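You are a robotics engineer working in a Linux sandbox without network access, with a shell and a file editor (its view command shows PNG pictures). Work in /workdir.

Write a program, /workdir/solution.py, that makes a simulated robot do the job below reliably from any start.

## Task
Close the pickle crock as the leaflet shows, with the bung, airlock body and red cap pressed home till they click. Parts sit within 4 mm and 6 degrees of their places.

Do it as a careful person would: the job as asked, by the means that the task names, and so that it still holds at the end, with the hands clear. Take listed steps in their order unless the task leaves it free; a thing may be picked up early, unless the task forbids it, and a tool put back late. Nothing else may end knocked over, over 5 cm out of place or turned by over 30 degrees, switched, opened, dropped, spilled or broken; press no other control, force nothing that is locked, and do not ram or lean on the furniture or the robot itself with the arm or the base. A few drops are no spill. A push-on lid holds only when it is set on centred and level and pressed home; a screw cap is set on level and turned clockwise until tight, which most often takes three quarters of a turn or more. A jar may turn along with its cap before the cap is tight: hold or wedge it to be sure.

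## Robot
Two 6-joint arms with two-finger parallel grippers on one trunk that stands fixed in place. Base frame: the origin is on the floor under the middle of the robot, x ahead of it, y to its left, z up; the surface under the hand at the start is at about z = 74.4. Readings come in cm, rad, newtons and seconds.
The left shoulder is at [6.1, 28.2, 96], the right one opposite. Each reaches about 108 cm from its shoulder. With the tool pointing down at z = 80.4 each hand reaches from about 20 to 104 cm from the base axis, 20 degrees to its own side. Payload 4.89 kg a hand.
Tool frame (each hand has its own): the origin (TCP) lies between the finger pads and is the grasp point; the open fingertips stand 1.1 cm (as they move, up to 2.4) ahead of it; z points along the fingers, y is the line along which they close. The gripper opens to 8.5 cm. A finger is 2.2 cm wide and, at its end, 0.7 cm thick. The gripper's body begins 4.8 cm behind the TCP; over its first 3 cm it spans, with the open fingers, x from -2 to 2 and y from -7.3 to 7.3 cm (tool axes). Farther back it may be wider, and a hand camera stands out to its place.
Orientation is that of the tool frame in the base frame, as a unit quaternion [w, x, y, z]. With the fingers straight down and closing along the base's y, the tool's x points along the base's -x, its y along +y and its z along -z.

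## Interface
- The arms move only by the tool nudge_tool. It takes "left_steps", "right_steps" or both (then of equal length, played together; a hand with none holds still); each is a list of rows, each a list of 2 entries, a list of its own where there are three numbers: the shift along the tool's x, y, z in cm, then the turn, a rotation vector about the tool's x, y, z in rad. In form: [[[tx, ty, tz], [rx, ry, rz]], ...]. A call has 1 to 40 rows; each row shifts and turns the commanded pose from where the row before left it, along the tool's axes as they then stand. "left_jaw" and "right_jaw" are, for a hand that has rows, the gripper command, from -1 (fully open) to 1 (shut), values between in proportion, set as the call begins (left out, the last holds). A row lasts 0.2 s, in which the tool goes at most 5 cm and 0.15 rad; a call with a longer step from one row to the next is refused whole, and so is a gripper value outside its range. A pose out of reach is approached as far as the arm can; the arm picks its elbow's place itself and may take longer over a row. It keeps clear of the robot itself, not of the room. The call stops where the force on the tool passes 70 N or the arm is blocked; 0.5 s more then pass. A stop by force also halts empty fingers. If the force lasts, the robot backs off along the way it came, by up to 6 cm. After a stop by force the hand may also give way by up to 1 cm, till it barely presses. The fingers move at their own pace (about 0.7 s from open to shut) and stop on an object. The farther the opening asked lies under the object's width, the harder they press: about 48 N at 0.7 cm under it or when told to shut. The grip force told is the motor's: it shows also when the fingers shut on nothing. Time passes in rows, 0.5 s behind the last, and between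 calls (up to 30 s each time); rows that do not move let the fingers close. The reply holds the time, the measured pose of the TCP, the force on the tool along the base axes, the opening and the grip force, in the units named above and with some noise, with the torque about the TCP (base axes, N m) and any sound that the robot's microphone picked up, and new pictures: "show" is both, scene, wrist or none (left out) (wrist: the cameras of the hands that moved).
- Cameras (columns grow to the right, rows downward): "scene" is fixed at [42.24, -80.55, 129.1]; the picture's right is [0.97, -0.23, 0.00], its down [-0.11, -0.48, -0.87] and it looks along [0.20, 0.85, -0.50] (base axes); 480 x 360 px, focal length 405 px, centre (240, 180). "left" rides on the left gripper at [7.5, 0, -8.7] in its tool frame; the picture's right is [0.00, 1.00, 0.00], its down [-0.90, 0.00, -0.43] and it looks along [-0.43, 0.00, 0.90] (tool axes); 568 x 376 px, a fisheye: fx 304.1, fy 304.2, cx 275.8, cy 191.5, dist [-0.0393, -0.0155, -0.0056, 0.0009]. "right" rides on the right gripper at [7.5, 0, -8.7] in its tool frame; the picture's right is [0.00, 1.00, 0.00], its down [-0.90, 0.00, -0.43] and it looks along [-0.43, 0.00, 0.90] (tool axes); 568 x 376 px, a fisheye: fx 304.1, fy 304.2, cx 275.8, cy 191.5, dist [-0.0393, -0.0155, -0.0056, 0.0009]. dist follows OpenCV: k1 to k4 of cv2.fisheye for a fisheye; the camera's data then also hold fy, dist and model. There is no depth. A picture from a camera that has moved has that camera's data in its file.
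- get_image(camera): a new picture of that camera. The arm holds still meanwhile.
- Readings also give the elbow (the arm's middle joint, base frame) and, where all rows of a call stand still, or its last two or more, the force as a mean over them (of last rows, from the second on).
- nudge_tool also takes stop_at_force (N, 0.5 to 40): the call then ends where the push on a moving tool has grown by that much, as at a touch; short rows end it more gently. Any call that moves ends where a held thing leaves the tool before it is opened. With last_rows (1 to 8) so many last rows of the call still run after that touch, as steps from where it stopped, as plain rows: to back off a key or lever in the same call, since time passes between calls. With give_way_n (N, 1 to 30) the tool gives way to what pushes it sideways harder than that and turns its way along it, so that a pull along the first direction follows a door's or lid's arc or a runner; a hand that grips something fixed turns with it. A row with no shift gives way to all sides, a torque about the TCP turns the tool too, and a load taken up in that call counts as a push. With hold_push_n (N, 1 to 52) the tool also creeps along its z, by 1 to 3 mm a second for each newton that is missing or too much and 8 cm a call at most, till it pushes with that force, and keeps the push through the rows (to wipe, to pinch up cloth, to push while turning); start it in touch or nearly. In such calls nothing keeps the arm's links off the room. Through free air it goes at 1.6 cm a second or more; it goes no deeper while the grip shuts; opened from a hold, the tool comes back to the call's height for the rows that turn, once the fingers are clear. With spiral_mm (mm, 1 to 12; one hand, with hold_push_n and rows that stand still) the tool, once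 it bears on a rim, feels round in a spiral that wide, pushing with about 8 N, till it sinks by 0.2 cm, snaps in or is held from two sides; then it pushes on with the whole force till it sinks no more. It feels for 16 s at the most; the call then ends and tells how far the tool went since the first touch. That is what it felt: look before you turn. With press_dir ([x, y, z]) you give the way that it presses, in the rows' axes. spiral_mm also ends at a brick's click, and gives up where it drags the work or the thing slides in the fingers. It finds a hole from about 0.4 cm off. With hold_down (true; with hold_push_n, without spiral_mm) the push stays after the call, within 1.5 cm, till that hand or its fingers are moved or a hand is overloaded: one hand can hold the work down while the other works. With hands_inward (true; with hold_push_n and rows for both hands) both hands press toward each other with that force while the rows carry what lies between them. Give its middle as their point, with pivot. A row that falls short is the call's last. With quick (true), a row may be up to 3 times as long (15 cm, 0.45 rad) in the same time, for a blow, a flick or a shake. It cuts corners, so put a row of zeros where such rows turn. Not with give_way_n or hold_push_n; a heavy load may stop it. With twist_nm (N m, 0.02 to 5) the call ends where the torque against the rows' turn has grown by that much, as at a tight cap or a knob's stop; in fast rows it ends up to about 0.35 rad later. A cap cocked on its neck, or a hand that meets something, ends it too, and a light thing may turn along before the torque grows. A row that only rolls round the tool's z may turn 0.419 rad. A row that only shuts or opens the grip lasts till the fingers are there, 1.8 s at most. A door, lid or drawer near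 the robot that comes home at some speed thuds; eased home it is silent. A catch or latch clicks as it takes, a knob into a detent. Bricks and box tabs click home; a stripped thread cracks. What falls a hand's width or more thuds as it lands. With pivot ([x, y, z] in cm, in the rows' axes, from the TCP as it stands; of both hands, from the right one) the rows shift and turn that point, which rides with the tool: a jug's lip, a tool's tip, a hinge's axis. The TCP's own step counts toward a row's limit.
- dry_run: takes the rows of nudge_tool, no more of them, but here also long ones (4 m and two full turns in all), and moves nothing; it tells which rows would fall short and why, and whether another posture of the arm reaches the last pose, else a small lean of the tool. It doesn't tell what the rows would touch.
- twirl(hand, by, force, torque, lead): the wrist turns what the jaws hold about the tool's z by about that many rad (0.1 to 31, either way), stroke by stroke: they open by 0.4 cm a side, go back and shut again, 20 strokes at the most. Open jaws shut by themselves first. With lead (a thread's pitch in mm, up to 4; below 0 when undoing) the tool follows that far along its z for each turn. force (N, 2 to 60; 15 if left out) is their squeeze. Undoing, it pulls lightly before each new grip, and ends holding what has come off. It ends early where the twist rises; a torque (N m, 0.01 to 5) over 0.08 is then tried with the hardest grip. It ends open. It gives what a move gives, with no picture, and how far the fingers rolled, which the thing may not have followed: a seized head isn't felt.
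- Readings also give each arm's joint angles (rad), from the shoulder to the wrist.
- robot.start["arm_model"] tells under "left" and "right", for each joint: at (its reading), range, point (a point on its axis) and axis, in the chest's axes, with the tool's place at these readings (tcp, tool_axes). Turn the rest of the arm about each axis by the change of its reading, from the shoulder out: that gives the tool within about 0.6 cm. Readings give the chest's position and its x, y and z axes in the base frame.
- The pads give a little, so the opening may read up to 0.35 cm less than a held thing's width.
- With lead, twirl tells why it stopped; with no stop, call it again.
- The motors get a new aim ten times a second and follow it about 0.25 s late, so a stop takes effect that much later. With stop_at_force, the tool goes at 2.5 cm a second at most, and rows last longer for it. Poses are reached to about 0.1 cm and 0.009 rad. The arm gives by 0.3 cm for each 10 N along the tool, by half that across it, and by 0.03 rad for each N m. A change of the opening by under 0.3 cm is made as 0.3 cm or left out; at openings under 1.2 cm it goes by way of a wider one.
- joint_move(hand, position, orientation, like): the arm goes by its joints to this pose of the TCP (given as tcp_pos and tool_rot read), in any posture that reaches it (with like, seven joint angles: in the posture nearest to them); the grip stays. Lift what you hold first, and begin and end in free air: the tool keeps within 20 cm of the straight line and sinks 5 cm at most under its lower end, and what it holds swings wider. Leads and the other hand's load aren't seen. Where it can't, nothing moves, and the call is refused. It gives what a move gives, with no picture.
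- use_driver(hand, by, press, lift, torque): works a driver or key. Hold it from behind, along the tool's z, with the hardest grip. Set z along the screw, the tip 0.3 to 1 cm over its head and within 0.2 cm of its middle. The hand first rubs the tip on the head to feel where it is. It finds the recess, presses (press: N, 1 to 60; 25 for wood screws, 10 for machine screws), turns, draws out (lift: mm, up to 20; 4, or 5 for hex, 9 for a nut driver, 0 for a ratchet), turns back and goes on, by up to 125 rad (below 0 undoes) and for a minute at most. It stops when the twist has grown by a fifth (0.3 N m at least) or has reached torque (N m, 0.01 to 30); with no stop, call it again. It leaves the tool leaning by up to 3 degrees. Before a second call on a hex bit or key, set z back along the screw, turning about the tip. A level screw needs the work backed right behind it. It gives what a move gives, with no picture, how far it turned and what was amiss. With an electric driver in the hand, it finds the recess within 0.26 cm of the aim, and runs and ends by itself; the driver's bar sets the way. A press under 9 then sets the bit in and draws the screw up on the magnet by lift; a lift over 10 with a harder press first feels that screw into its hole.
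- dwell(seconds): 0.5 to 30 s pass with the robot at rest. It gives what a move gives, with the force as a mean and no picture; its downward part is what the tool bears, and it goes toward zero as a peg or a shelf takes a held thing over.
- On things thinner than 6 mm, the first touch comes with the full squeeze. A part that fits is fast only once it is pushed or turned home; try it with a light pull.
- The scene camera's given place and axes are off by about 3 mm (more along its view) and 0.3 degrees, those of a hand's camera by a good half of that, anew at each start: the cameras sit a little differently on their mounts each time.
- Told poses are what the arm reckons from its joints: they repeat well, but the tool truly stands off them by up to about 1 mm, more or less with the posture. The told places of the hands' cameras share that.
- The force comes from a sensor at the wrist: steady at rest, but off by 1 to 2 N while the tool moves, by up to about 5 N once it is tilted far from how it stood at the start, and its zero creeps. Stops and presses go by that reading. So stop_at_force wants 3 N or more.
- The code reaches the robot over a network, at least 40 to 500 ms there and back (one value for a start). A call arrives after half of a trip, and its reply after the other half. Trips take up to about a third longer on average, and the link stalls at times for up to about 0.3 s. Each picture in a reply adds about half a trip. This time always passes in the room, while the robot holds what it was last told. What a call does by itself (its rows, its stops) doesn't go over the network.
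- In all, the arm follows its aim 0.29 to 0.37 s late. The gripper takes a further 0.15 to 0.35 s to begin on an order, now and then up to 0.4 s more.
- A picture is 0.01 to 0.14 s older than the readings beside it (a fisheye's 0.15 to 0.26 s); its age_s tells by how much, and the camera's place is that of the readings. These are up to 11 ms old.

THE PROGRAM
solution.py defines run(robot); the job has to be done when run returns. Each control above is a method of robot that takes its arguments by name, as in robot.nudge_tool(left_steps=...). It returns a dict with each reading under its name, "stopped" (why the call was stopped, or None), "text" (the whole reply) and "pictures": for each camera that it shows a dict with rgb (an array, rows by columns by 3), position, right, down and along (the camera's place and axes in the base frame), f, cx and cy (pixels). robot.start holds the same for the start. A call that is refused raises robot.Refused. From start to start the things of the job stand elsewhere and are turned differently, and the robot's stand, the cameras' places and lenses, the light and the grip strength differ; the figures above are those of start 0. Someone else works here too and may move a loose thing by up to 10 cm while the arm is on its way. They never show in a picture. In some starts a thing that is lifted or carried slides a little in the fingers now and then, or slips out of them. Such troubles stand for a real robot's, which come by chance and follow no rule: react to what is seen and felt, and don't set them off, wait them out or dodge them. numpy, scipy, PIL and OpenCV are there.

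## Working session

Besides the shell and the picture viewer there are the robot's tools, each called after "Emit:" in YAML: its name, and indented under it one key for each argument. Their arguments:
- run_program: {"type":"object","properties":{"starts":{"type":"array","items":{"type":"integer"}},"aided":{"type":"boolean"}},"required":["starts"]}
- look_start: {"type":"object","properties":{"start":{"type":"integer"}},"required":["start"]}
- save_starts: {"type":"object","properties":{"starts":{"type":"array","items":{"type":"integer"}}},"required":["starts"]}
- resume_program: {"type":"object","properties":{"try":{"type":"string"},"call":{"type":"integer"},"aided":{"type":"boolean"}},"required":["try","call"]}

Start 0 reads:
time: 0.0
left_tcp_pos: [54.0, 29.06, 105.56]
left_tool_rot: [0.001, 0.0, 1.0, 0.0]
left_force: [0.0, 0.0, 0.0]
left_wrist_torque: [0.0, 0.0, 0.0]
left_grip_width: 8.51
left_grip_force: 0.1
left_joint angles: [-0.009, -0.009, 0.0, 1.805, 1.798, 1.571, -0.009]
left_elbow: [5.61, 41.31, 138.48]
right_tcp_pos: [52.53, -19.54, 110.56]
right_tool_rot: [0.0, 0.0, 1.0, 0.0]
right_force: [0.0, 0.0, 0.0]
right_wrist_torque: [0.0, 0.0, 0.0]
right_grip_width: 8.51
right_grip_force: 0.0
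right_joint angles: [0.187, 0.021, 0.0, 1.644, 1.665, 1.571, 0.187]
right_elbow: [6.7, -41.09, 138.5]
chest position: [-0.0, 0.0, 96.0]
chest axes: [[1.0, 0.0, 0.0], [0.0, 1.0, 0.0], [0.0, 0.0, 1.0]]
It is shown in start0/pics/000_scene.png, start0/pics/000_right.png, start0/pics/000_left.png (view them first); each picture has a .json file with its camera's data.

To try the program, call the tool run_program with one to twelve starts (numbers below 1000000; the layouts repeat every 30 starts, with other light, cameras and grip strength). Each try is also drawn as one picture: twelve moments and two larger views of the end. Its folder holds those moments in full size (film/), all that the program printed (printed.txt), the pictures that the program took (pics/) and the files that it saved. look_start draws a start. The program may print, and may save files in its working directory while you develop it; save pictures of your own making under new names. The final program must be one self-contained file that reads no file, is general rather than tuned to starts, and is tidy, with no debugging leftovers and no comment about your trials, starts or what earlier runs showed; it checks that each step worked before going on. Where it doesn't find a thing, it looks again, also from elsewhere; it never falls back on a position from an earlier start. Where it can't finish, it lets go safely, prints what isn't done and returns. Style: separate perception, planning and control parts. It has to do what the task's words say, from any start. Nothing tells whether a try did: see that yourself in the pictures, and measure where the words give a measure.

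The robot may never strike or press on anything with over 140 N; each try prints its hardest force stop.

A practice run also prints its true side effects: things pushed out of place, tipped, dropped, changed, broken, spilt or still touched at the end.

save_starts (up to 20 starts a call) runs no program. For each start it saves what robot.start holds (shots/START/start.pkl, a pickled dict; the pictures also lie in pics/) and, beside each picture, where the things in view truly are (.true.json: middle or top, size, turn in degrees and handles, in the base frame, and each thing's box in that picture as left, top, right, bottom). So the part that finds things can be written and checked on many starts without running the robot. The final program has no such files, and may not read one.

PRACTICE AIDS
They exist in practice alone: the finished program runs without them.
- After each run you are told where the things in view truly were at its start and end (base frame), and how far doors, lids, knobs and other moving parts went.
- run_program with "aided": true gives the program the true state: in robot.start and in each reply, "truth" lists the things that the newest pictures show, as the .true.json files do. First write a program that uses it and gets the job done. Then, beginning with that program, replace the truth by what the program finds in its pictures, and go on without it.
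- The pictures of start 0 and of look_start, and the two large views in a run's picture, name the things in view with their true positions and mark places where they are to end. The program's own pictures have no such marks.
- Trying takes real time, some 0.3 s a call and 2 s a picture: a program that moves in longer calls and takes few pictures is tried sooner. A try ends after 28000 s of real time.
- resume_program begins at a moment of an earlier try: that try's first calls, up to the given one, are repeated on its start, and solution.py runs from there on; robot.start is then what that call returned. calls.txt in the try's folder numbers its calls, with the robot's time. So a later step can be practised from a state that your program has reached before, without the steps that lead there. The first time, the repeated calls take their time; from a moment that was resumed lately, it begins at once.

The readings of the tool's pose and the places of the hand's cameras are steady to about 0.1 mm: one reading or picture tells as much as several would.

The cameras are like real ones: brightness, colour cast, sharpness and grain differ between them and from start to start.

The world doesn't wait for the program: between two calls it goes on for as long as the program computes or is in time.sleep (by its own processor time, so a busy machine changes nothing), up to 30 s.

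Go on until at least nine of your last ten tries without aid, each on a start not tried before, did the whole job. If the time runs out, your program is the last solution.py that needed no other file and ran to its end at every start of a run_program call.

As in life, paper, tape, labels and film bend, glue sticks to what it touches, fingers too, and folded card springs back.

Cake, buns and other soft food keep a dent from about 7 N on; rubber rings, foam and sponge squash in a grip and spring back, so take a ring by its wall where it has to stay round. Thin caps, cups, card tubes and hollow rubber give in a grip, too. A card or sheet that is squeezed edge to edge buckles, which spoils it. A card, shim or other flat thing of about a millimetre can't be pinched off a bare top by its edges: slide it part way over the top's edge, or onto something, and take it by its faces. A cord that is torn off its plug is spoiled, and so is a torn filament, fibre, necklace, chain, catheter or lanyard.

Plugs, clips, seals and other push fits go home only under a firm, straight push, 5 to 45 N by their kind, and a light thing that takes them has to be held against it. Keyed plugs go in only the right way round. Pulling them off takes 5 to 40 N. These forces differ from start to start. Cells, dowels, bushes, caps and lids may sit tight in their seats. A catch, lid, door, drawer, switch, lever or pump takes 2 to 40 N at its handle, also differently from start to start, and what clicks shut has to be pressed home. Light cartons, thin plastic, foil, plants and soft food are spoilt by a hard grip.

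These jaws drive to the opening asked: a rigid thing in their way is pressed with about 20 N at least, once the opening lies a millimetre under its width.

```bash
cd /workdir; ls -laR . | head -50; cat start0/pics/*.json; nproc; python3 -c "import cv2,scipy,numpy;print(cv2.__version__,scipy.__version__,numpy.__version__)"
```

```text
.:
total 16
drwxr-xr-x  4 agent agent 4096 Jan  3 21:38 .
drwxr-xr-x 22 root  root  4096 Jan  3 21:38 ..
drwxr-xr-x  2 agent agent 4096 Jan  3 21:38 pics
drwxr-xr-x  3 agent agent 4096 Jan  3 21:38 start0

./pics:
total 8
drwxr-xr-x 2 agent agent 4096 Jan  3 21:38 .
drwxr-xr-x 4 agent agent 4096 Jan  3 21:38 ..

./start0:
total 12
drwxr-xr-x 3 agent agent 4096 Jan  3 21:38 .
drwxr-xr-x 4 agent agent 4096 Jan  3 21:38 ..
drwxr-xr-x 2 agent agent 4096 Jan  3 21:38 pics

./start0/pics:
total 836
drwxr-xr-x 2 agent agent   4096 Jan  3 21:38 .
drwxr-xr-x 3 agent agent   4096 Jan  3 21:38 ..
-rw-r--r-- 1 agent agent    271 Jan  1  1970 000_left.json
-rw-r--r-- 1 agent agent 270374 Jan  1  1970 000_left.png
-rw-r--r-- 1 agent agent    271 Jan  1  1970 000_right.json
-rw-r--r-- 1 agent agent 302593 Jan  1  1970 000_right.png
-rw-r--r-- 1 agent agent    194 Jan  1  1970 000_scene.json
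-rw-r--r-- 1 agent agent 255486 Jan  1  1970 000_scene.png
{"position": [46.59, 29.1, 114.19], "right": [-0.0008, 1.0, -0.0002], "down": [0.9022, 0.0008, 0.4312], "along": [0.4312, 0.0002, -0.9022], "f": 304.1, "cx": 275.8, "cy": 191.5, "fy": 304.2, "dist": [-0.0393, -0.0155, -0.0056, 0.0009], "model": "fisheye", "age_s": 0.224}{"position": [44.86, -19.45, 119.37], "right": [-0.0006, 1.0, 0.0001], "down": [0.9031, 0.0005, 0.4295], "along": [0.4295, 0.0003, -0.9031], "f": 304.1, "cx": 275.8, "cy": 191.5, "fy": 304.2, "dist": [-0.0393, -0.0155, -0.0056, 0.0009], "model": "fisheye", "age_s": 0.19}{"position": [42.24, -80.55, 129.1], "right": [0.9739, -0.2269, 0.0], "down": [-0.1126, -0.483, -0.8683], "along": [0.1971, 0.8457, -0.496], "f": 404.6, "cx": 240.0, "cy": 180.0, "age_s": 0.092}2
4.12.0 1.16.1 2.3.5
```

View /workdir/start0/pics/000_scene.png

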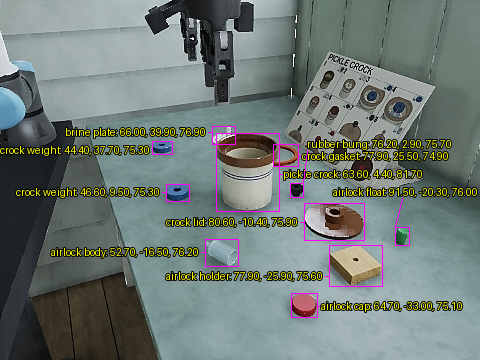

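View /workdir/start0/pics/000_right.png

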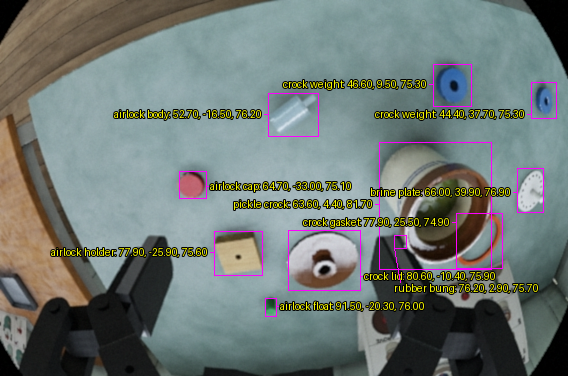

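View /workdir/start0/pics/000_left.png

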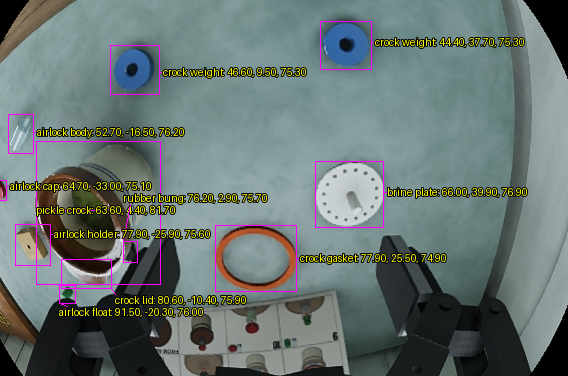

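Emit:
save_starts:
  starts: [0,1,2,3,4,5,6,7,8,9,10,11,12,13,14,15,16,17,18,19]

```text
shots/0: start.pkl, pics/000_scene.true.json, pics/000_right.true.json, pics/000_left.true.json
shots/1: start.pkl, pics/000_scene.true.json, pics/000_right.true.json, pics/000_left.true.json
shots/2: start.pkl, pics/000_scene.true.json, pics/000_right.true.json, pics/000_left.true.json
shots/3: start.pkl, pics/000_scene.true.json, pics/000_right.true.json, pics/000_left.true.json
shots/4: start.pkl, pics/000_scene.true.json, pics/000_right.true.json, pics/000_left.true.json
shots/5: start.pkl, pics/000_scene.true.json, pics/000_right.true.json, pics/000_left.true.json
shots/6: start.pkl, pics/000_scene.true.json, pics/000_right.true.json, pics/000_left.true.json
shots/7: start.pkl, pics/000_scene.true.json, pics/000_right.true.json, pics/000_left.true.json
shots/8: start.pkl, pics/000_scene.true.json, pics/000_right.true.json, pics/000_left.true.json
shots/9: start.pkl, pics/000_scene.true.json, pics/000_right.true.json, pics/000_left.true.json
shots/10: start.pkl, pics/000_scene.true.json, pics/000_right.true.json, pics/000_left.true.json
shots/11: start.pkl, pics/000_scene.true.json, pics/000_right.true.json, pics/000_left.true.json
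shots/12: start.pkl, pics/000_scene.true.json, pics/000_right.true.json, pics/000_left.true.json
shots/13: start.pkl, pics/000_scene.true.json, pics/000_right.true.json, pics/000_left.true.json
shots/14: start.pkl, pics/000_scene.true.json, pics/000_right.true.json, pics/000_left.true.json
shots/15: start.pkl, pics/000_scene.true.json, pics/000_right.true.json, pics/000_left.true.json
shots/16: start.pkl, pics/000_scene.true.json, pics/000_right.true.json, pics/000_left.true.json
shots/17: start.pkl, pics/000_scene.true.json, pics/000_right.true.json, pics/000_left.true.json
shots/18: start.pkl, pics/000_scene.true.json, pics/000_right.true.json, pics/000_left.true.json
shots/19: start.pkl, pics/000_scene.true.json, pics/000_right.true.json, pics/000_left.true.json
```

```bash
cd /workdir; ls -R shots/0; cat shots/0/pics/000_scene.true.json; echo; python3 -c "
import pickle
s=pickle.load(open('shots/0/start.pkl','rb'))
for k,v in s.items():
    if k!='pictures': print(k,v)
    else:
        for c,p in v.items(): print(c,{a:(b if a!='rgb' else b.shape) for a,b in p.items()})
"
```

```text
shots/0:
pics
start.pkl

shots/0/pics:
000_left.json
000_left.png
000_left.true.json
000_right.json
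000_right.png
000_right.true.json
000_scene.json
000_scene.png
000_scene.true.json
{"time_s": 0.0, "things": [{"name": "pickle crock", "centre": [63.6, 4.4, 81.7], "size": [14.8, 14.8, 14.6], "yaw": 102.0, "tilt": 0, "foot_top_z": [74.4, 89.0], "box": [216, 133, 279, 211]}, {"name": "brine plate", "centre": [66.0, 39.9, 76.9], "size": [10.5, 10.5, 5.0], "yaw": -27.0, "tilt": 0, "foot_top_z": [74.4, 79.4], "box": [212, 126, 235, 144]}, {"name": "crock weight", "centre": [46.6, 9.5, 75.3], "size": [5.8, 5.8, 1.7], "yaw": -165.0, "tilt": 0, "foot_top_z": [74.4, 76.1], "box": [166, 184, 189, 201]}, {"name": "crock weight", "centre": [44.4, 37.7, 75.3], "size": [5.8, 5.8, 1.7], "yaw": 55.0, "tilt": 0, "foot_top_z": [74.4, 76.1], "box": [152, 141, 172, 154]}, {"name": "crock gasket", "centre": [77.9, 25.5, 74.9], "size": [13.4, 13.4, 0.9], "yaw": -81.0, "tilt": 0, "foot_top_z": [74.4, 75.3], "box": [273, 144, 298, 166]}, {"name": "crock lid", "centre": [80.6, -10.4, 75.9], "size": [13.4, 13.4, 2.9], "yaw": 19.0, "tilt": 0, "foot_top_z": [74.4, 77.3], "box": [304, 203, 364, 240]}, {"name": "airlock float", "centre": [91.5, -20.3, 76.0], "size": [2.2, 2.2, 3.2], "yaw": 44.0, "tilt": 0, "foot_top_z": [74.4, 77.6], "box": [395, 227, 409, 245]}, {"name": "rubber bung", "centre": [76.2, 2.9, 75.7], "size": [3.4, 3.4, 2.5], "yaw": 62.0, "tilt": 0, "foot_top_z": [74.4, 76.9], "box": [290, 183, 303, 197]}, {"name": "airlock body", "centre": [52.7, -16.5, 76.2], "size": [3.5, 3.5, 7.2], "yaw": -142.0, "tilt": 90, "foot_top_z": [74.1, 78.3], "box": [205, 239, 238, 266]}, {"name": "airlock cap", "centre": [64.7, -33.0, 75.1], "size": [4.3, 4.3, 1.4], "yaw": 16.0, "tilt": 0, "foot_top_z": [74.4, 75.8], "box": [291, 293, 317, 317]}, {"name": "airlock holder", "centre": [77.9, -25.9, 75.6],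 "size": [7.0, 7.0, 2.4], "yaw": -79.0, "tilt": 0, "foot_top_z": [74.4, 76.8], "box": [329, 245, 382, 286]}]}
stopped None
text time: 0.0
left_tcp_pos: [54.0, 29.06, 105.56]
left_tool_rot: [0.001, 0.0, 1.0, 0.0]
left_force: [0.0, 0.0, 0.0]
left_wrist_torque: [0.0, 0.0, 0.0]
left_grip_width: 8.51
left_grip_force: 0.1
left_joint angles: [-0.009, -0.009, 0.0, 1.805, 1.798, 1.571, -0.009]
left_elbow: [5.61, 41.31, 138.48]
right_tcp_pos: [52.53, -19.54, 110.56]
right_tool_rot: [0.0, 0.0, 1.0, 0.0]
right_force: [0.0, 0.0, 0.0]
right_wrist_torque: [0.0, 0.0, 0.0]
right_grip_width: 8.51
right_grip_force: 0.0
right_joint angles: [0.187, 0.021, 0.0, 1.644, 1.665, 1.571, 0.187]
right_elbow: [6.7, -41.09, 138.5]
chest position: [-0.0, 0.0, 96.0]
chest axes: [[1.0, 0.0, 0.0], [0.0, 1.0, 0.0], [0.0, 0.0, 1.0]]
time 0.0
left_tcp_pos [54.0, 29.06, 105.56]
left_tool_rot [0.001, 0.0, 1.0, 0.0]
left_force [0.0, 0.0, 0.0]
left_wrist_torque [0.0, 0.0, 0.0]
left_grip_width 8.51
left_grip_force 0.1
left_joint angles [-0.009, -0.009, 0.0, 1.805, 1.798, 1.571, -0.009]
left_elbow [5.61, 41.31, 138.48]
right_tcp_pos [52.53, -19.54, 110.56]
right_tool_rot [0.0, 0.0, 1.0, 0.0]
right_force [0.0, 0.0, 0.0]
right_wrist_torque [0.0, 0.0, 0.0]
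right_grip_width 8.51
right_grip_force 0.0
right_joint angles [0.187, 0.021, 0.0, 1.644, 1.665, 1.571, 0.187]
right_elbow [6.7, -41.09, 138.5]
chest position [-0.0, 0.0, 96.0]
chest axes [[1.0, 0.0, 0.0], [0.0, 1.0, 0.0], [0.0, 0.0, 1.0]]
scene {'position': array([ 42.24, -80.55, 129.1 ]), 'right': array([ 0.9739, -0.2269,  0.    ]), 'down': array([-0.1126, -0.483 , -0.8683]), 'along': array([ 0.1971,  0.8457, -0.496 ]), 'f': 404.6, 'cx': 240.0, 'cy': 180.0, 'age_s': 0.092, 'rgb': (360, 480, 3)}
right {'position': array([ 44.86, -19.45, 119.37]), 'right': array([-6.e-04,  1.e+00,  1.e-04]), 'down': array([9.031e-01, 5.000e-04, 4.295e-01]), 'along': array([ 4.295e-01,  3.000e-04, -9.031e-01]), 'f': 304.1, 'cx': 275.8, 'cy': 191.5, 'fy': 304.2, 'dist': array([-0.0393, -0.0155, -0.0056,  0.0009]), 'model': 'fisheye', 'age_s': 0.19, 'rgb': (376, 568, 3)}
left {'position': array([ 46.59,  29.1 , 114.19]), 'right': array([-8.e-04,  1.e+00, -2.e-04]), 'down': array([9.022e-01, 8.000e-04, 4.312e-01]), 'along': array([ 4.312e-01,  2.000e-04, -9.022e-01]), 'f': 304.1, 'cx': 275.8, 'cy': 191.5, 'fy': 304.2, 'dist': array([-0.0393, -0.0155, -0.0056,  0.0009]), 'model': 'fisheye', 'age_s': 0.224, 'rgb': (376, 568, 3)}
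arm_model {'left': {'at': [-0.00942, -0.00855, 0.0, 1.8045, 1.79751, 1.57097, -0.00855], 'range': [[-2.96706, 2.96706], [-1.65806, 1.95477], [0.0, 0.0], [0.03491, 2.86234], [-1.15192, 4.76475], [-2.96706, 2.96706], [-3.05433, 3.05433]], 'point': [[6.0, 42.0, 0.0], [6.13, 28.2, 0.0], [6.13, 28.2, 0.0], [5.65, 41.3, 42.5], [43.85, 41.65, 33.74], [43.97, 28.95, 33.74], [53.99, 29.05, 23.76]], 'axis': [[0.0, 0.0, -1.0], [-0.0094, 1.0, 0.0], [0.0, 0.0, 0.0], [-0.0094, 1.0, 0.0], [0.0094, -1.0, 0.0], [1.0, 0.0094, 0.0016], [-0.0016, -0.0002, 1.0]], 'slides': [False, False, False, False, False, False, False], 'tcp': [54.01, 29.05, 9.56], 'tool_axes': [[-1.0, -0.0008, -0.0016], [-0.0008, 1.0, 0.0002], [0.0016, 0.0002, -1.0]]}, 'right': {'at': [0.18727, 0.02077, 0.0, 1.6448, 1.66522, 1.57027, 0.18658], 'range': [[-2.96706, 2.96706], [-1.65806, 1.95477], [0.0, 0.0], [0.03491, 2.86234], [-1.15192, 4.76475], [-2.96706, 2.96706], [-3.05433, 3.05433]], 'point': [[6.0, -42.0, 0.0], [3.43, -28.44, 0.0], [3.43, -28.44, 0.0], [6.74, -41.15, 42.49], [45.08, -33.88, 38.78], [42.72, -21.4, 38.78], [52.54, -19.54, 28.78]], 'axis': [[0.0, 0.0, 1.0], [-0.1862, 0.9825, 0.0], [0.0, 0.0, 0.0], [-0.1862, 0.9825, 0.0], [0.1862, -0.9825, 0.0], [-0.9825, -0.1862, 0.0004], [-0.0005, 0.0005, -1.0]], 'slides': [False, False, False, False, False, False, False], 'tcp': [52.53, -19.53, 14.57], 'tool_axes': [[-1.0, -0.0008, 0.0005], [-0.0008, 1.0, 0.0005], [-0.0005, 0.0005, -1.0]]}}
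```

Emit:
save_starts:
  starts: [20,21,22,23,24,25,26,27,28,29,30,31,32,33,34,35,36,37,38,39]

```text
shots/20: start.pkl, pics/000_scene.true.json, pics/000_right.true.json, pics/000_left.true.json
shots/21: start.pkl, pics/000_scene.true.json, pics/000_right.true.json, pics/000_left.true.json
shots/22: start.pkl, pics/000_scene.true.json, pics/000_right.true.json, pics/000_left.true.json
shots/23: start.pkl, pics/000_scene.true.json, pics/000_right.true.json, pics/000_left.true.json
shots/24: start.pkl, pics/000_scene.true.json, pics/000_right.true.json, pics/000_left.true.json
shots/25: start.pkl, pics/000_scene.true.json, pics/000_right.true.json, pics/000_left.true.json
shots/26: start.pkl, pics/000_scene.true.json, pics/000_right.true.json, pics/000_left.true.json
shots/27: start.pkl, pics/000_scene.true.json, pics/000_right.true.json, pics/000_left.true.json
shots/28: start.pkl, pics/000_scene.true.json, pics/000_right.true.json, pics/000_left.true.json
shots/29: start.pkl, pics/000_scene.true.json, pics/000_right.true.json, pics/000_left.true.json
shots/30: start.pkl, pics/000_scene.true.json, pics/000_right.true.json, pics/000_left.true.json
shots/31: start.pkl, pics/000_scene.true.json, pics/000_right.true.json, pics/000_left.true.json
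shots/32: start.pkl, pics/000_scene.true.json, pics/000_right.true.json, pics/000_left.true.json
shots/33: start.pkl, pics/000_scene.true.json, pics/000_right.true.json, pics/000_left.true.json
shots/34: start.pkl, pics/000_scene.true.json, pics/000_right.true.json, pics/000_left.true.json
shots/35: start.pkl, pics/000_scene.true.json, pics/000_right.true.json, pics/000_left.true.json
shots/36: start.pkl, pics/000_scene.true.json, pics/000_right.true.json, pics/000_left.true.json
shots/37: start.pkl, pics/000_scene.true.json, pics/000_right.true.json, pics/000_left.true.json
shots/38: start.pkl, pics/000_scene.true.json, pics/000_right.true.json, pics/000_left.true.json
shots/39: start.pkl, pics/000_scene.true.json, pics/000_right.true.json, pics/000_left.true.json
```

```bash
cd /workdir; mkdir -p dev; cat > dev/lst.py <<'E'
import json,pickle,glob
def truth(s):
    d={}
    for c in ['scene','left','right']:
        for t in json.load(open(f'/workdir/shots/{s}/pics/000_{c}.true.json'))['things']:
            d.setdefault((t['name'],tuple(t['centre'])),dict(t,cams=''))['cams']+=c[0]
    return list(d.values())
if __name__=='__main__':
  for s in range(32):
    st=pickle.load(open(f'/workdir/shots/{s}/start.pkl','rb'))
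    print('==',s,st['left_tcp_pos'],st['right_tcp_pos'],st['pictures']['scene']['position'],st['chest position'])
    for t in sorted(truth(s),key=lambda t:t['name']):
        print('  ',t['name'],t['centre'],t['size'],t['yaw'],t['tilt'],t['foot_top_z'],t['cams'],{k:v for k,v in t.items() if k not in('name','centre','size','yaw','tilt','foot_top_z','box','cams')} or '')
E
python3 dev/lst.py | head -100
python3 -c "
from PIL import Image
W=Image.new('RGB',(480*4,360*3))
for i in range(12): W.paste(Image.open(f'shots/{i}/pics/000_scene.png'),(480*(i%4),360*(i//4)))
W.save('pics/m.png')"
```

```text
== 0 [54.0, 29.06, 105.56] [52.53, -19.54, 110.56] [ 42.24 -80.55 129.1 ] [-0.0, 0.0, 96.0]
   airlock body [52.7, -16.5, 76.2] [3.5, 3.5, 7.2] -142.0 90 [74.1, 78.3] slr 
   airlock cap [64.7, -33.0, 75.1] [4.3, 4.3, 1.4] 16.0 0 [74.4, 75.8] slr 
   airlock float [91.5, -20.3, 76.0] [2.2, 2.2, 3.2] 44.0 0 [74.4, 77.6] slr 
   airlock holder [77.9, -25.9, 75.6] [7.0, 7.0, 2.4] -79.0 0 [74.4, 76.8] slr 
   brine plate [66.0, 39.9, 76.9] [10.5, 10.5, 5.0] -27.0 0 [74.4, 79.4] slr 
   crock gasket [77.9, 25.5, 74.9] [13.4, 13.4, 0.9] -81.0 0 [74.4, 75.3] slr 
   crock lid [80.6, -10.4, 75.9] [13.4, 13.4, 2.9] 19.0 0 [74.4, 77.3] slr 
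   crock weight [46.6, 9.5, 75.3] [5.8, 5.8, 1.7] -165.0 0 [74.4, 76.1] slr 
   crock weight [44.4, 37.7, 75.3] [5.8, 5.8, 1.7] 55.0 0 [74.4, 76.1] slr 
   pickle crock [63.6, 4.4, 81.7] [14.8, 14.8, 14.6] 102.0 0 [74.4, 89.0] slr 
   rubber bung [76.2, 2.9, 75.7] [3.4, 3.4, 2.5] 62.0 0 [74.4, 76.9] slr 
== 1 [45.7, 52.32, 108.51] [56.01, 1.46, 102.87] [ 75.68 -93.8  124.11] [0.0, 0.01, 96.0]
   airlock body [72.4, 11.3, 75.7] [3.5, 3.5, 7.2] -127.0 90 [73.6, 77.8] slr 
   airlock cap [68.3, -11.1, 74.7] [4.3, 4.3, 1.4] -180.0 0 [74.0, 75.4] slr 
   airlock float [80.4, 5.4, 75.6] [2.2, 2.2, 3.2] 178.0 0 [74.0, 77.2] slr 
   airlock holder [87.7, -4.0, 75.2] [7.0, 7.0, 2.4] -76.0 0 [74.0, 76.4] slr 
   brine plate [59.7, 16.4, 76.5] [10.5, 10.5, 5.0] 105.0 0 [74.0, 79.0] slr 
   crock gasket [74.1, 48.8, 74.4] [13.4, 13.4, 0.9] -75.0 0 [74.0, 74.9] slr 
   crock lid [94.6, 12.2, 75.4] [13.4, 13.4, 2.9] -70.0 0 [74.0, 76.9] slr 
   crock weight [66.3, 63.6, 74.8] [5.8, 5.8, 1.7] 137.0 0 [74.0, 75.7] slr 
   crock weight [48.3, 38.7, 74.8] [5.8, 5.8, 1.7] -89.0 0 [74.0, 75.7] slr 
   pickle crock [82.8, 29.0, 81.3] [14.8, 14.8, 14.6] -90.0 0 [74.0, 88.6] slr 
   rubber bung [95.1, 39.8, 75.2] [3.4, 3.4, 2.5] -57.0 0 [74.0, 76.5] slr 
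== 2 [66.16, 23.78, 104.09] [55.85, -23.57, 111.49] [ 35.52 -84.25 130.84] [-0.0, 0.01, 96.0]
   airlock body [76.4, -34.8, 75.8] [3.5, 3.5, 7.2] -6.0 90 [73.7, 77.9] slr 
   airlock cap [42.1, -33.6, 74.8] [4.3, 4.3, 1.4] 19.0 0 [74.1, 75.5] slr 
   airlock float [41.3, -15.9, 75.7] [2.2, 2.2, 3.2] 136.0 0 [74.1, 77.3] slr 
   airlock holder [63.4, -33.9, 75.3] [7.0, 7.0, 2.4] -99.0 0 [74.1, 76.5] slr 
   brine plate [59.5, 12.9, 76.6] [10.5, 10.5, 5.0] -107.0 0 [74.1, 79.1] slr 
   crock gasket [79.2, 21.6, 74.5] [13.4, 13.4, 0.9] -120.0 0 [74.1, 75.0] slr 
   crock lid [75.3, -22.6, 75.5] [13.4, 13.4, 2.9] -99.0 0 [74.1, 77.0] slr 
   crock weight [53.2, 27.0, 74.9] [5.8, 5.8, 1.7] 130.0 0 [74.1, 75.8] slr 
   crock weight [95.1, 14.6, 74.9] [5.8, 5.8, 1.7] -88.0 0 [74.1, 75.8] slr 
   pickle crock [75.6, -3.5, 81.4] [14.8, 14.8, 14.6] -83.0 0 [74.1, 88.7] slr 
   rubber bung [51.1, 3.8, 75.3] [3.4, 3.4, 2.5] 110.0 0 [74.1, 76.6] slr 
== 3 [51.63, 21.72, 110.6] [54.77, -12.17, 112.28] [  17.33 -106.89  132.62] [0.01, 0.0, 95.99]
   airlock body [87.0, 3.9, 76.6] [3.5, 3.5, 7.2] -160.0 90 [74.5, 78.7] slr 
   airlock cap [51.3, -9.8, 75.6] [4.3, 4.3, 1.4] 6.0 0 [74.9, 76.3] slr 
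   airlock float [54.0, -25.7, 76.5] [2.2, 2.2, 3.2] -63.0 0 [74.9, 78.1] slr 
   brine plate [64.5, 21.0, 77.4] [10.5, 10.5, 5.0] -135.0 0 [74.9, 79.9] slr 
   crock gasket [84.6, 21.9, 75.3] [13.4, 13.4, 0.9] 110.0 0 [74.9, 75.8] slr 
   crock lid [90.6, -15.7, 76.3] [13.4, 13.4, 2.9] -169.0 0 [74.9, 77.8] slr 
   crock weight [64.3, 35.4, 75.7] [5.8, 5.8, 1.7] -16.0 0 [74.9, 76.6] slr 
   crock weight [87.8, 39.3, 75.7] [5.8, 5.8, 1.7] -133.0 0 [74.9, 76.6] slr 
   pickle crock [67.9, 0.3, 82.2] [14.8, 14.8, 14.6] 163.0 0 [74.9, 89.5] slr 
   rubber bung [90.1, -27.1, 76.1] [3.4, 3.4, 2.5] 69.0 0 [74.9, 77.4] slr 
== 4 [52.91, 18.49, 104.68] [52.92, -35.93, 109.26] [  18.68 -129.3   138.47] [0.0, 0.01, 95.99]
   airlock body [77.4, -25.4, 75.3] [3.5, 3.5, 7.2] 179.0 90 [73.2, 77.4] slr 
   airlock cap [57.9, -25.9, 74.2] [4.3, 4.3, 1.4] -18.0 0 [73.5, 74.9] slr 
   airlock float [52.2, -12.5, 75.1] [2.2, 2.2, 3.2] -23.0 0 [73.5, 76.7] slr 
   airlock holder [68.0, -45.0, 74.7] [7.0, 7.0, 2.4] -99.0 0 [73.5, 75.9] slr 
   brine plate [58.9, 7.4, 76.0] [10.5, 10.5, 5.0] 16.0 0 [73.5, 78.5] slr 
   crock gasket [88.4, 1.4, 74.0] [13.4, 13.4, 0.9] -101.0 0 [73.5, 74.4] slr 
   crock lid [81.9, -46.3, 75.0] [13.4, 13.4, 2.9] -5.0 0 [73.5, 76.4] slr 
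   crock weight [89.8, 15.1, 74.4] [5.8, 5.8, 1.7] 67.0 0 [73.5, 75.2] slr 
   crock weight [67.0, 19.7, 74.4] [5.8, 5.8, 1.7] 14.0 0 [73.5, 75.2] slr 
   pickle crock [66.9, -12.3, 80.8] [14.8, 14.8, 14.6] -99.0 0 [73.5, 88.1] slr 
   rubber bung [55.0, -40.0, 74.8] [3.4, 3.4, 2.5] 24.0 0 [73.5, 76.0] slr 
== 5 [50.8, 23.73, 110.06] [64.42, -31.58, 105.23] [  21.48 -116.69  125.9 ] [0.0, 0.01, 96.0]
   airlock body [92.7, -30.5, 76.4] [3.5, 3.5, 7.2] 62.0 90 [74.3, 78.5] slr 
   airlock cap [68.7, -42.8, 75.4] [4.3, 4.3, 1.4] 116.0 0 [74.7, 76.1] slr 
   airlock float [79.9, 14.0, 76.3] [2.2, 2.2, 3.2] 107.0 0 [74.7, 77.9] slr 
   airlock holder [82.1, -29.0, 75.9] [7.0, 7.0, 2.4] -84.0 0 [74.7, 77.1] slr 
   brine plate [67.1, 14.9, 77.2] [10.5, 10.5, 5.0] -49.0 0 [74.7, 79.7] slr 
   crock gasket [85.7, 27.6, 75.1] [13.4, 13.4, 0.9] 25.0 0 [74.7, 75.6] slr 
   crock lid [89.9, -15.3, 76.1] [13.4, 13.4, 2.9] -79.0 0 [74.7, 77.6] slr 
   crock weight [58.0, 27.8, 75.5] [5.8, 5.8, 1.7] 64.0 0 [74.7, 76.4] slr 
   crock weight [70.0, 43.8, 75.5] [5.8, 5.8, 1.7] 165.0 0 [74.7, 76.4] slr 
   pickle crock [66.2, -10.8, 82.0] [14.8, 14.8, 14.6] 107.0 0 [74.7, 89.3] slr 
   rubber bung [62.0, -23.9, 75.9] [3.4, 3.4, 2.5] 102.0 0 [74.7, 77.2] slr 
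== 6 [55.67, 6.56, 109.72] [63.45, -40.5, 104.11] [  2.11 -80.2  129.17] [0.01, 0.0, 95.99]
   airlock body [81.3, -26.9, 76.0] [3.5, 3.5, 7.2] 90.0 90 [73.9, 78.1] slr 
   airlock cap [51.4, -43.7, 74.9] [4.3, 4.3, 1.4] -1.0 0 [74.2, 75.6] slr 
   airlock float [71.7, -20.1, 75.8] [2.2, 2.2, 3.2] -129.0 0 [74.2, 77.4] slr 
   airlock holder [67.8, -50.2, 75.4] [7.0, 7.0, 2.4] -101.0 0 [74.2, 76.6] slr 
   brine plate [57.7, 3.6, 76.7] [10.5, 10.5, 5.0] 106.0 0 [74.2, 79.2] slr 
   crock gasket [88.0, -0.3, 74.7] [13.4, 13.4, 0.9] 87.0 0 [74.2, 75.1] slr 
   crock lid [80.1, -39.4, 75.7] [13.4, 13.4, 2.9] -101.0 0 [74.2, 77.1] slr 
   crock weight [71.1, -6.4, 75.1] [5.8, 5.8, 1.7] -100.0 0 [74.2, 75.9] slr 
   crock weight [74.1, 9.1, 75.1] [5.8, 5.8, 1.7] 79.0 0 [74.2, 75.9] slr 
   pickle crock [58.1, -20.5, 81.5] [14.8, 14.8, 14.6] -108.0 0 [74.2, 88.8] slr 
   rubber bung [63.8, -59.7, 75.5] [3.4, 3.4, 2.5] 111.0 0 [74.2, 76.7] slr 
== 7 [60.55, 47.67, 104.24] [55.02, -10.7, 111.03] [  31.96 -132.84  138.33] [-0.01, -0.0, 96.0]
   airlock body [62.9, -13.4, 75.3] [3.5, 3.5, 7.2] 157.0 90 [73.2, 77.4] slr 
   airlock cap [65.9, 12.5, 74.2] [4.3, 4.3, 1.4] 151.0 0 [73.5, 74.9] slr 
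   airlock float [58.2, 3.7, 75.1] [2.2, 2.2, 3.2] -74.0 0 [73.5, 76.7] slr 
   brine plate [67.1, 39.6, 76.0] [10.5, 10.5, 5.0] -74.0 0 [73.5, 78.5] slr 
   crock gasket [82.7, 42.7, 74.0] [13.4, 13.4, 0.9] 16.0 0 [73.5, 74.4] slr 
   crock lid [88.0, 3.6, 75.0] [13.4, 13.4, 2.9] -158.0 0 [73.5, 76.4] slr 
   crock weight [52.0, 27.1, 74.4] [5.8, 5.8, 1.7] 78.0 0 [73.5, 75.2] slr 
   crock weight [61.4, 52.8, 74.4] [5.8, 5.8, 1.7] -139.0 0 [73.5, 75.2] slr 
   pickle crock [78.1, 20.7, 80.8] [14.8, 14.8, 14.6] -77.0 0 [73.5, 88.1] slr 
   rubber bung [72.6, 31.3, 74.8] [3.4, 3.4, 2.5] -167.0 0 [73.5, 76.0] slr 
== 8 [58.24, 16.86, 113.08] [50.46, -24.42, 108.87] [ -23.32 -157.28  127.11] [0.01, 0.01, 96.0]
   airlock body [87.3, -26.8, 75.5] [3.5, 3.5, 7.2] -57.0 90 [73.4, 77.7] slr 
   airlock cap [49.6, -18.3, 74.5] [4.3, 4.3, 1.4] -151.0 0 [73.8, 75.2] slr 
   airlock float [57.1, -10.2, 75.4] [2.2, 2.2, 3.2] 56.0 0 [73.8, 77.0] slr 
   airlock holder [71.2, -39.8, 75.0] [7.0, 7.0, 2.4] -97.0 0 [73.8, 76.2] slr 
   brine plate [62.6, 14.6, 76.3] [10.5, 10.5, 5.0] -54.0 0 [73.8, 78.8] slr Traceback (most recent call last):
  File "/workdir/dev/lst.py", line 13, in <module>
    print('  ',t['name'],t['centre'],t['size'],t['yaw'],t['tilt'],t['foot_top_z'],t['cams'],{k:v for k,v in t.items() if k not in('name','centre','size','yaw','tilt','foot_top_z','box','cams')} or '')
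    ~~~~~^^^^^^^^^^^^^^^^^^^^^^^^^^^^^^^^^^^^^^^^^^^^^^^^^^^^^^^^^^^^^^^^^^^^^^^^^^^^^^^^^^^^^^^^^^^^^^^^^^^^^^^^^^^^^^^^^^^^^^^^^^^^^^^^^^^^^^^^^^^^^^^^^^^^^^^^^^^^^^^^^^^^^^^^^^^^^^^^^^^^^^^^^^^^^^^
BrokenPipeError: [Errno 32] Broken pipe
```

View /workdir/pics/m.png

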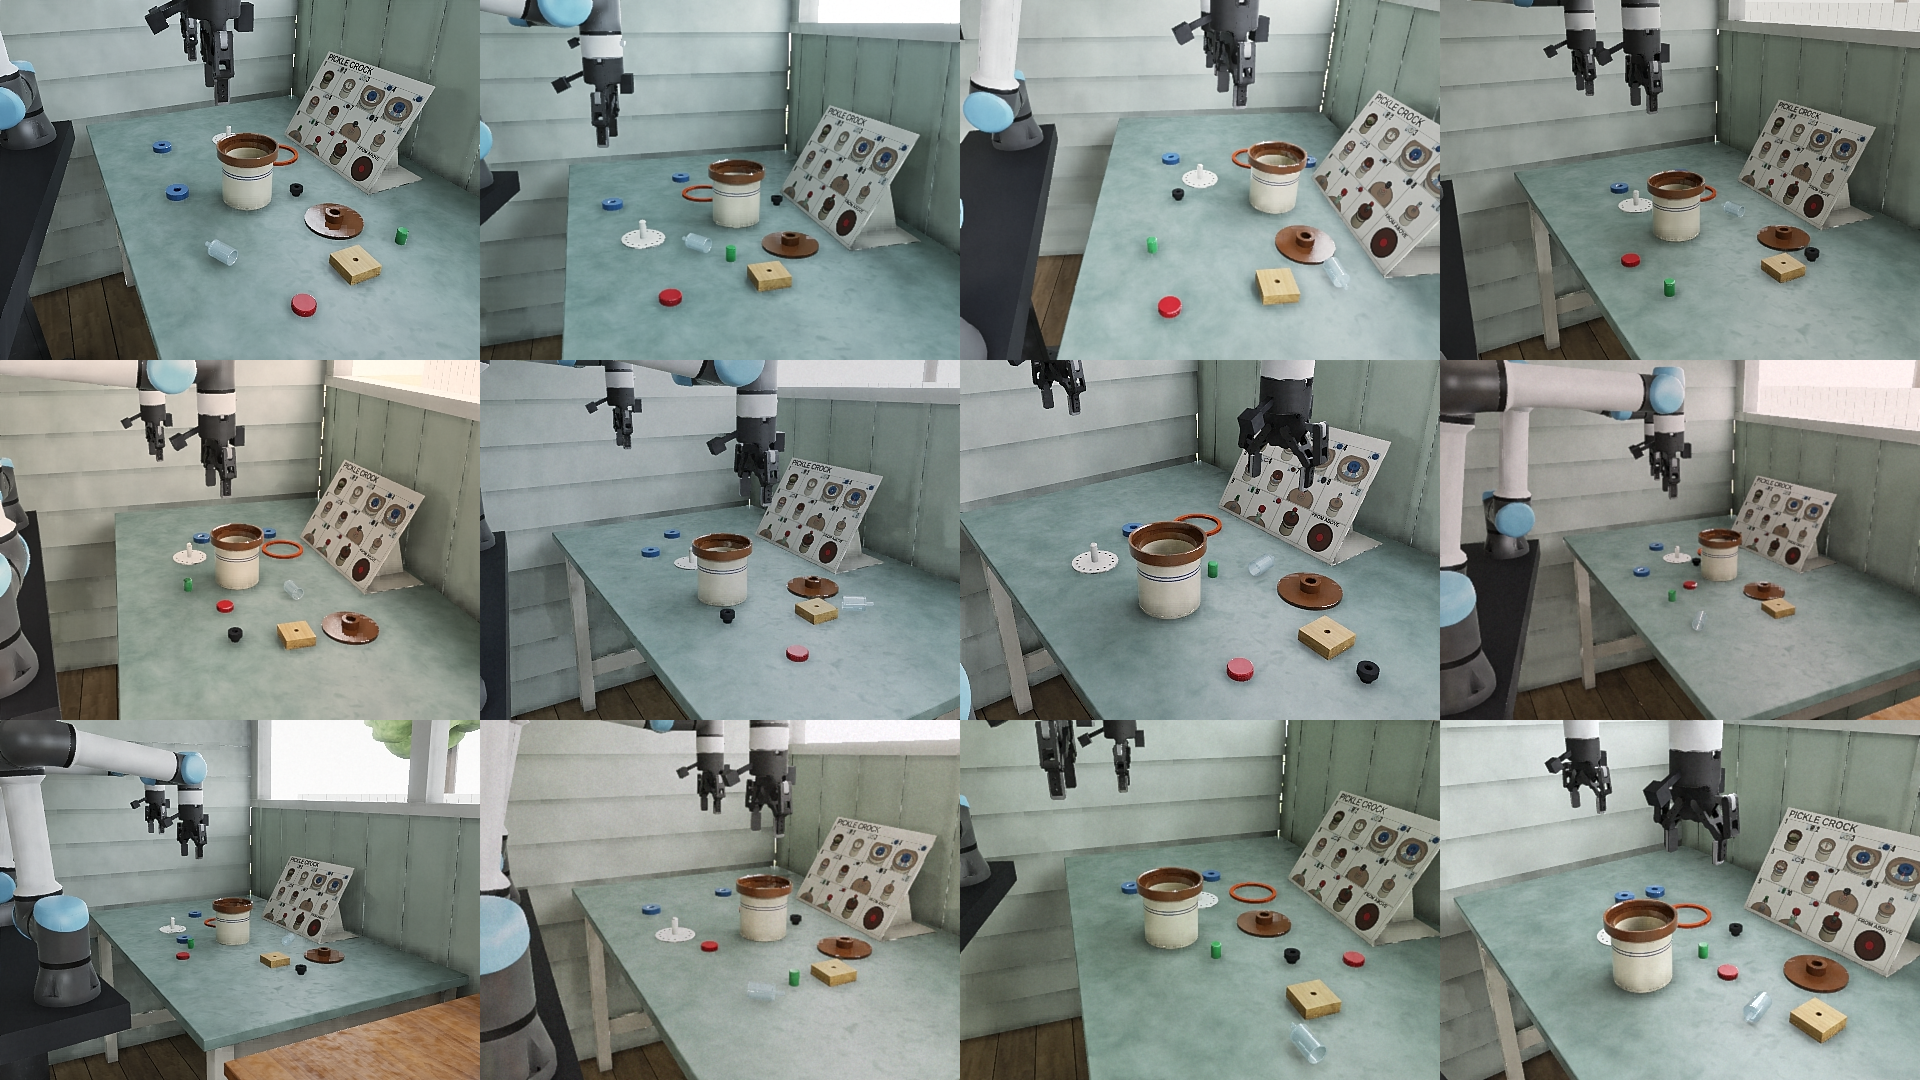

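```bash
cd /workdir; cat > dev/l2.py <<'E'
from lst import *
import numpy as np
import cv2
W=np.full((5*260,6*330,3),255,np.uint8)
rng={}
for s in range(40):
    st=pickle.load(open(f'/workdir/shots/{s}/start.pkl','rb'))
    T=truth(s)
    cr=[t for t in T if t['name']=='pickle crock'][0]
    print(s,len(T),'crock',cr['centre'][:2],cr['foot_top_z'][0],'L',st['left_tcp_pos'],'R',st['right_tcp_pos'],[ (t['name'],t['cams']) for t in T if t['cams']!='slr'],[(t['name'],t['tilt']) for t in T if t['tilt'] not in (0,) and not(t['name']=='airlock body' and t['tilt']==90)])
    for t in T:
        rng.setdefault(t['name'],[]).append(t['centre'][:2]+list(np.array(t['centre'][:2])-cr['centre'][:2])+t['size'])
    if s>=30: continue
    ox,oy=330*(s%6),260*(s//6)
    P=lambda x,y:(int(ox+165-y*2.2),int(oy+300-x*2.2-30))
    cv2.rectangle(W,(ox,oy),(ox+330,oy+260),(0,0,0))
    cv2.putText(W,str(s),(ox+3,oy+15),0,.5,(0,0,0))
    col={'pickle crock':(120,120,120),'brine plate':(200,200,200),'crock weight':(255,0,0),'crock gasket':(0,128,255),'crock lid':(20,60,120),'airlock float':(0,200,0),'rubber bung':(0,0,0),'airlock body':(255,220,100),'airlock cap':(0,0,255),'airlock holder':(80,200,230)}
    for t in T: cv2.circle(W,P(*t['centre'][:2]),int(t['size'][0]*1.1),col[t['name']],-1)
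    for t in T:
        if t['name']=='airlock body': cv2.putText(W,str(t['yaw']),P(*t['centre'][:2]),0,.4,(0,0,0))
    cv2.line(W,P(40,0),P(120,0),(200,200,200))
for k,v in rng.items(): print(k,np.min(v,0).round(1),np.max(v,0).round(1))
cv2.imwrite('/workdir/pics/m.png',W)
E
python3 dev/l2.py
```

```text
0 11 crock [63.6, 4.4] 74.4 L [54.0, 29.06, 105.56] R [52.53, -19.54, 110.56] [] []
1 11 crock [82.8, 29.0] 74.0 L [45.7, 52.32, 108.51] R [56.01, 1.46, 102.87] [] []
2 11 crock [75.6, -3.5] 74.1 L [66.16, 23.78, 104.09] R [55.85, -23.57, 111.49] [] []
3 10 crock [67.9, 0.3] 74.9 L [51.63, 21.72, 110.6] R [54.77, -12.17, 112.28] [] []
4 11 crock [66.9, -12.3] 73.5 L [52.91, 18.49, 104.68] R [52.92, -35.93, 109.26] [] []
5 11 crock [66.2, -10.8] 74.7 L [50.8, 23.73, 110.06] R [64.42, -31.58, 105.23] [] []
6 11 crock [58.1, -20.5] 74.2 L [55.67, 6.56, 109.72] R [63.45, -40.5, 104.11] [] []
7 10 crock [78.1, 20.7] 73.5 L [60.55, 47.67, 104.24] R [55.02, -10.7, 111.03] [] []
8 11 crock [74.0, -11.5] 73.8 L [58.24, 16.86, 113.08] R [50.46, -24.42, 108.87] [] []
9 11 crock [71.6, 3.4] 73.9 L [65.08, 23.14, 105.69] R [58.98, -19.37, 106.26] [] []
10 10 crock [63.0, 14.2] 73.8 L [53.35, 30.92, 106.19] R [47.01, -6.34, 112.21] [] []
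11 11 crock [57.2, 0.2] 74.9 L [67.24, 26.36, 105.55] R [53.86, -15.81, 106.93] [] []
12 11 crock [83.5, -18.2] 73.1 L [59.38, 23.59, 111.6] R [50.43, -24.59, 103.01] [] []
13 11 crock [55.3, 5.0] 74.8 L [53.88, 15.51, 104.9] R [52.55, -27.77, 109.39] [] []
14 11 crock [53.1, 4.3] 73.1 L [55.36, 28.69, 105.64] R [62.03, -18.52, 108.82] [] []
15 11 crock [72.3, -13.4] 74.9 L [59.65, 11.88, 106.11] R [50.63, -24.1, 111.14] [] []
16 11 crock [61.5, 8.4] 74.2 L [51.84, 30.05, 103.08] R [51.96, -20.88, 103.84] [] []
17 11 crock [63.4, -0.7] 74.4 L [62.76, 29.3, 111.67] R [53.05, -18.27, 105.3] [] []
18 11 crock [74.2, 13.8] 74.6 L [50.94, 39.1, 104.59] R [55.57, -6.97, 109.06] [] []
19 11 crock [80.6, -2.8] 73.3 L [53.65, 16.21, 105.73] R [62.51, -21.25, 109.53] [] []
20 11 crock [67.0, 4.4] 73.4 L [60.63, 29.84, 111.46] R [63.47, -26.69, 108.8] [] []
21 11 crock [74.9, 10.6] 73.9 L [58.43, 33.93, 108.76] R [64.36, -21.4, 109.56] [] []
22 11 crock [64.1, 12.2] 74.6 L [50.18, 36.06, 108.52] R [55.45, -8.1, 104.12] [] []
23 11 crock [79.5, -4.1] 73.3 L [62.71, 24.02, 110.01] R [55.91, -31.36, 110.58] [] []
24 10 crock [83.5, 10.7] 74.4 L [64.24, 48.57, 111.82] R [54.79, -11.87, 110.78] [] []
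25 11 crock [77.3, -2.4] 73.8 L [51.33, 22.55, 113.27] R [61.42, -21.7, 103.97] [] []
26 11 crock [76.9, 3.6] 73.9 L [58.0, 26.12, 111.7] R [61.54, -23.27, 112.27] [] []
27 10 crock [84.4, 11.2] 74.3 L [58.54, 37.41, 110.71] R [55.64, -6.89, 108.51] [] []
28 11 crock [70.3, 9.7] 74.1 L [53.49, 38.32, 103.95] R [53.91, -15.33, 107.73] [] []
29 11 crock [74.2, -6.4] 74.1 L [56.44, 21.69, 104.01] R [50.23, -24.89, 107.72] [] []
30 11 crock [63.6, 4.4] 74.9 L [52.62, 19.27, 110.72] R [52.95, -18.41, 103.59] [] []
31 10 crock [82.8, 29.0] 73.9 L [49.53, 49.9, 112.49] R [47.37, 2.27, 112.86] [] []
32 12 crock [75.6, -3.5] 73.2 L [67.89, 32.75, 101.94] R [65.04, -22.92, 108.18] [] []
33 11 crock [67.9, 0.3] 74.3 L [60.2, 26.07, 110.4] R [58.02, -22.48, 112.83] [] []
34 11 crock [66.9, -12.2] 74.2 L [52.79, 18.86, 110.54] R [51.11, -34.48, 108.97] [] []
35 10 crock [66.2, -10.8] 74.1 L [66.22, 30.77, 106.96] R [53.97, -15.31, 109.75] [] []
36 11 crock [58.1, -20.5] 74.6 L [54.2, 14.35, 113.54] R [58.17, -47.59, 107.65] [] []
37 10 crock [78.1, 20.7] 73.1 L [51.54, 36.27, 108.66] R [54.99, -10.86, 109.05] [] []
38 11 crock [74.0, -11.5] 73.2 L [59.91, 19.52, 102.45] R [50.21, -24.89, 110.16] [] []
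39 11 crock [71.6, 3.4] 74.4 L [61.89, 20.41, 108.64] R [52.06, -20.64, 104.57] [] []
pickle crock [ 53.1 -20.5   0.    0.   14.8  14.8  14.6] [84.4 29.   0.   0.  14.8 14.8 14.6]
brine plate [ 49.8  -1.4 -31.6 -12.6  10.5  10.5   5. ] [83.2 39.9 21.7 35.5 10.5 10.5  5. ]
crock weight [ 44.4  -6.4 -34.5   3.1   5.8   5.8   1.7] [95.4 63.6 39.6 54.6  5.8  5.8  1.7]
crock gasket [71.5 -1.6 -8.7 -0.9 13.4 13.4  0.9] [91.8 48.8 29.9 38.4 13.4 13.4  0.9]
crock lid [ 70.1 -46.3  -2.  -34.   13.4  13.4   2.9] [97.1 17.5 35.5  3.3 13.4 13.4  2.9]
airlock float [ 41.3 -40.5 -34.3 -44.1   2.2   2.2   3.2] [95.1 27.5 27.9 24.8  2.2  2.2  3.2]
rubber bung [ 40.  -59.7 -27.3 -40.4   3.4   3.4   2.5] [102.8  39.8  38.6  10.8   3.4   3.4   2.5]
airlock body [ 49.9 -34.8 -25.5 -38.7   3.5   3.5   7.2] [92.7 15.5 26.5  6.   3.5  3.5  7.2]
airlock cap [ 38.4 -43.7 -39.3 -40.1   4.3   4.3   1.4] [100.7  12.5  37.7  -3.8   4.3   4.3   1.4]
airlock holder [ 61.3 -50.2 -16.8 -40.5   7.    7.    2.4] [ 87.7  -4.   24.1 -17.1   7.    7.    2.4]
crock leaflet [ 98.5 -16.6  22.9 -13.1  42.   19.3  26.5] [ 98.5 -16.6  22.9 -13.1  42.   19.3  26.5]
```

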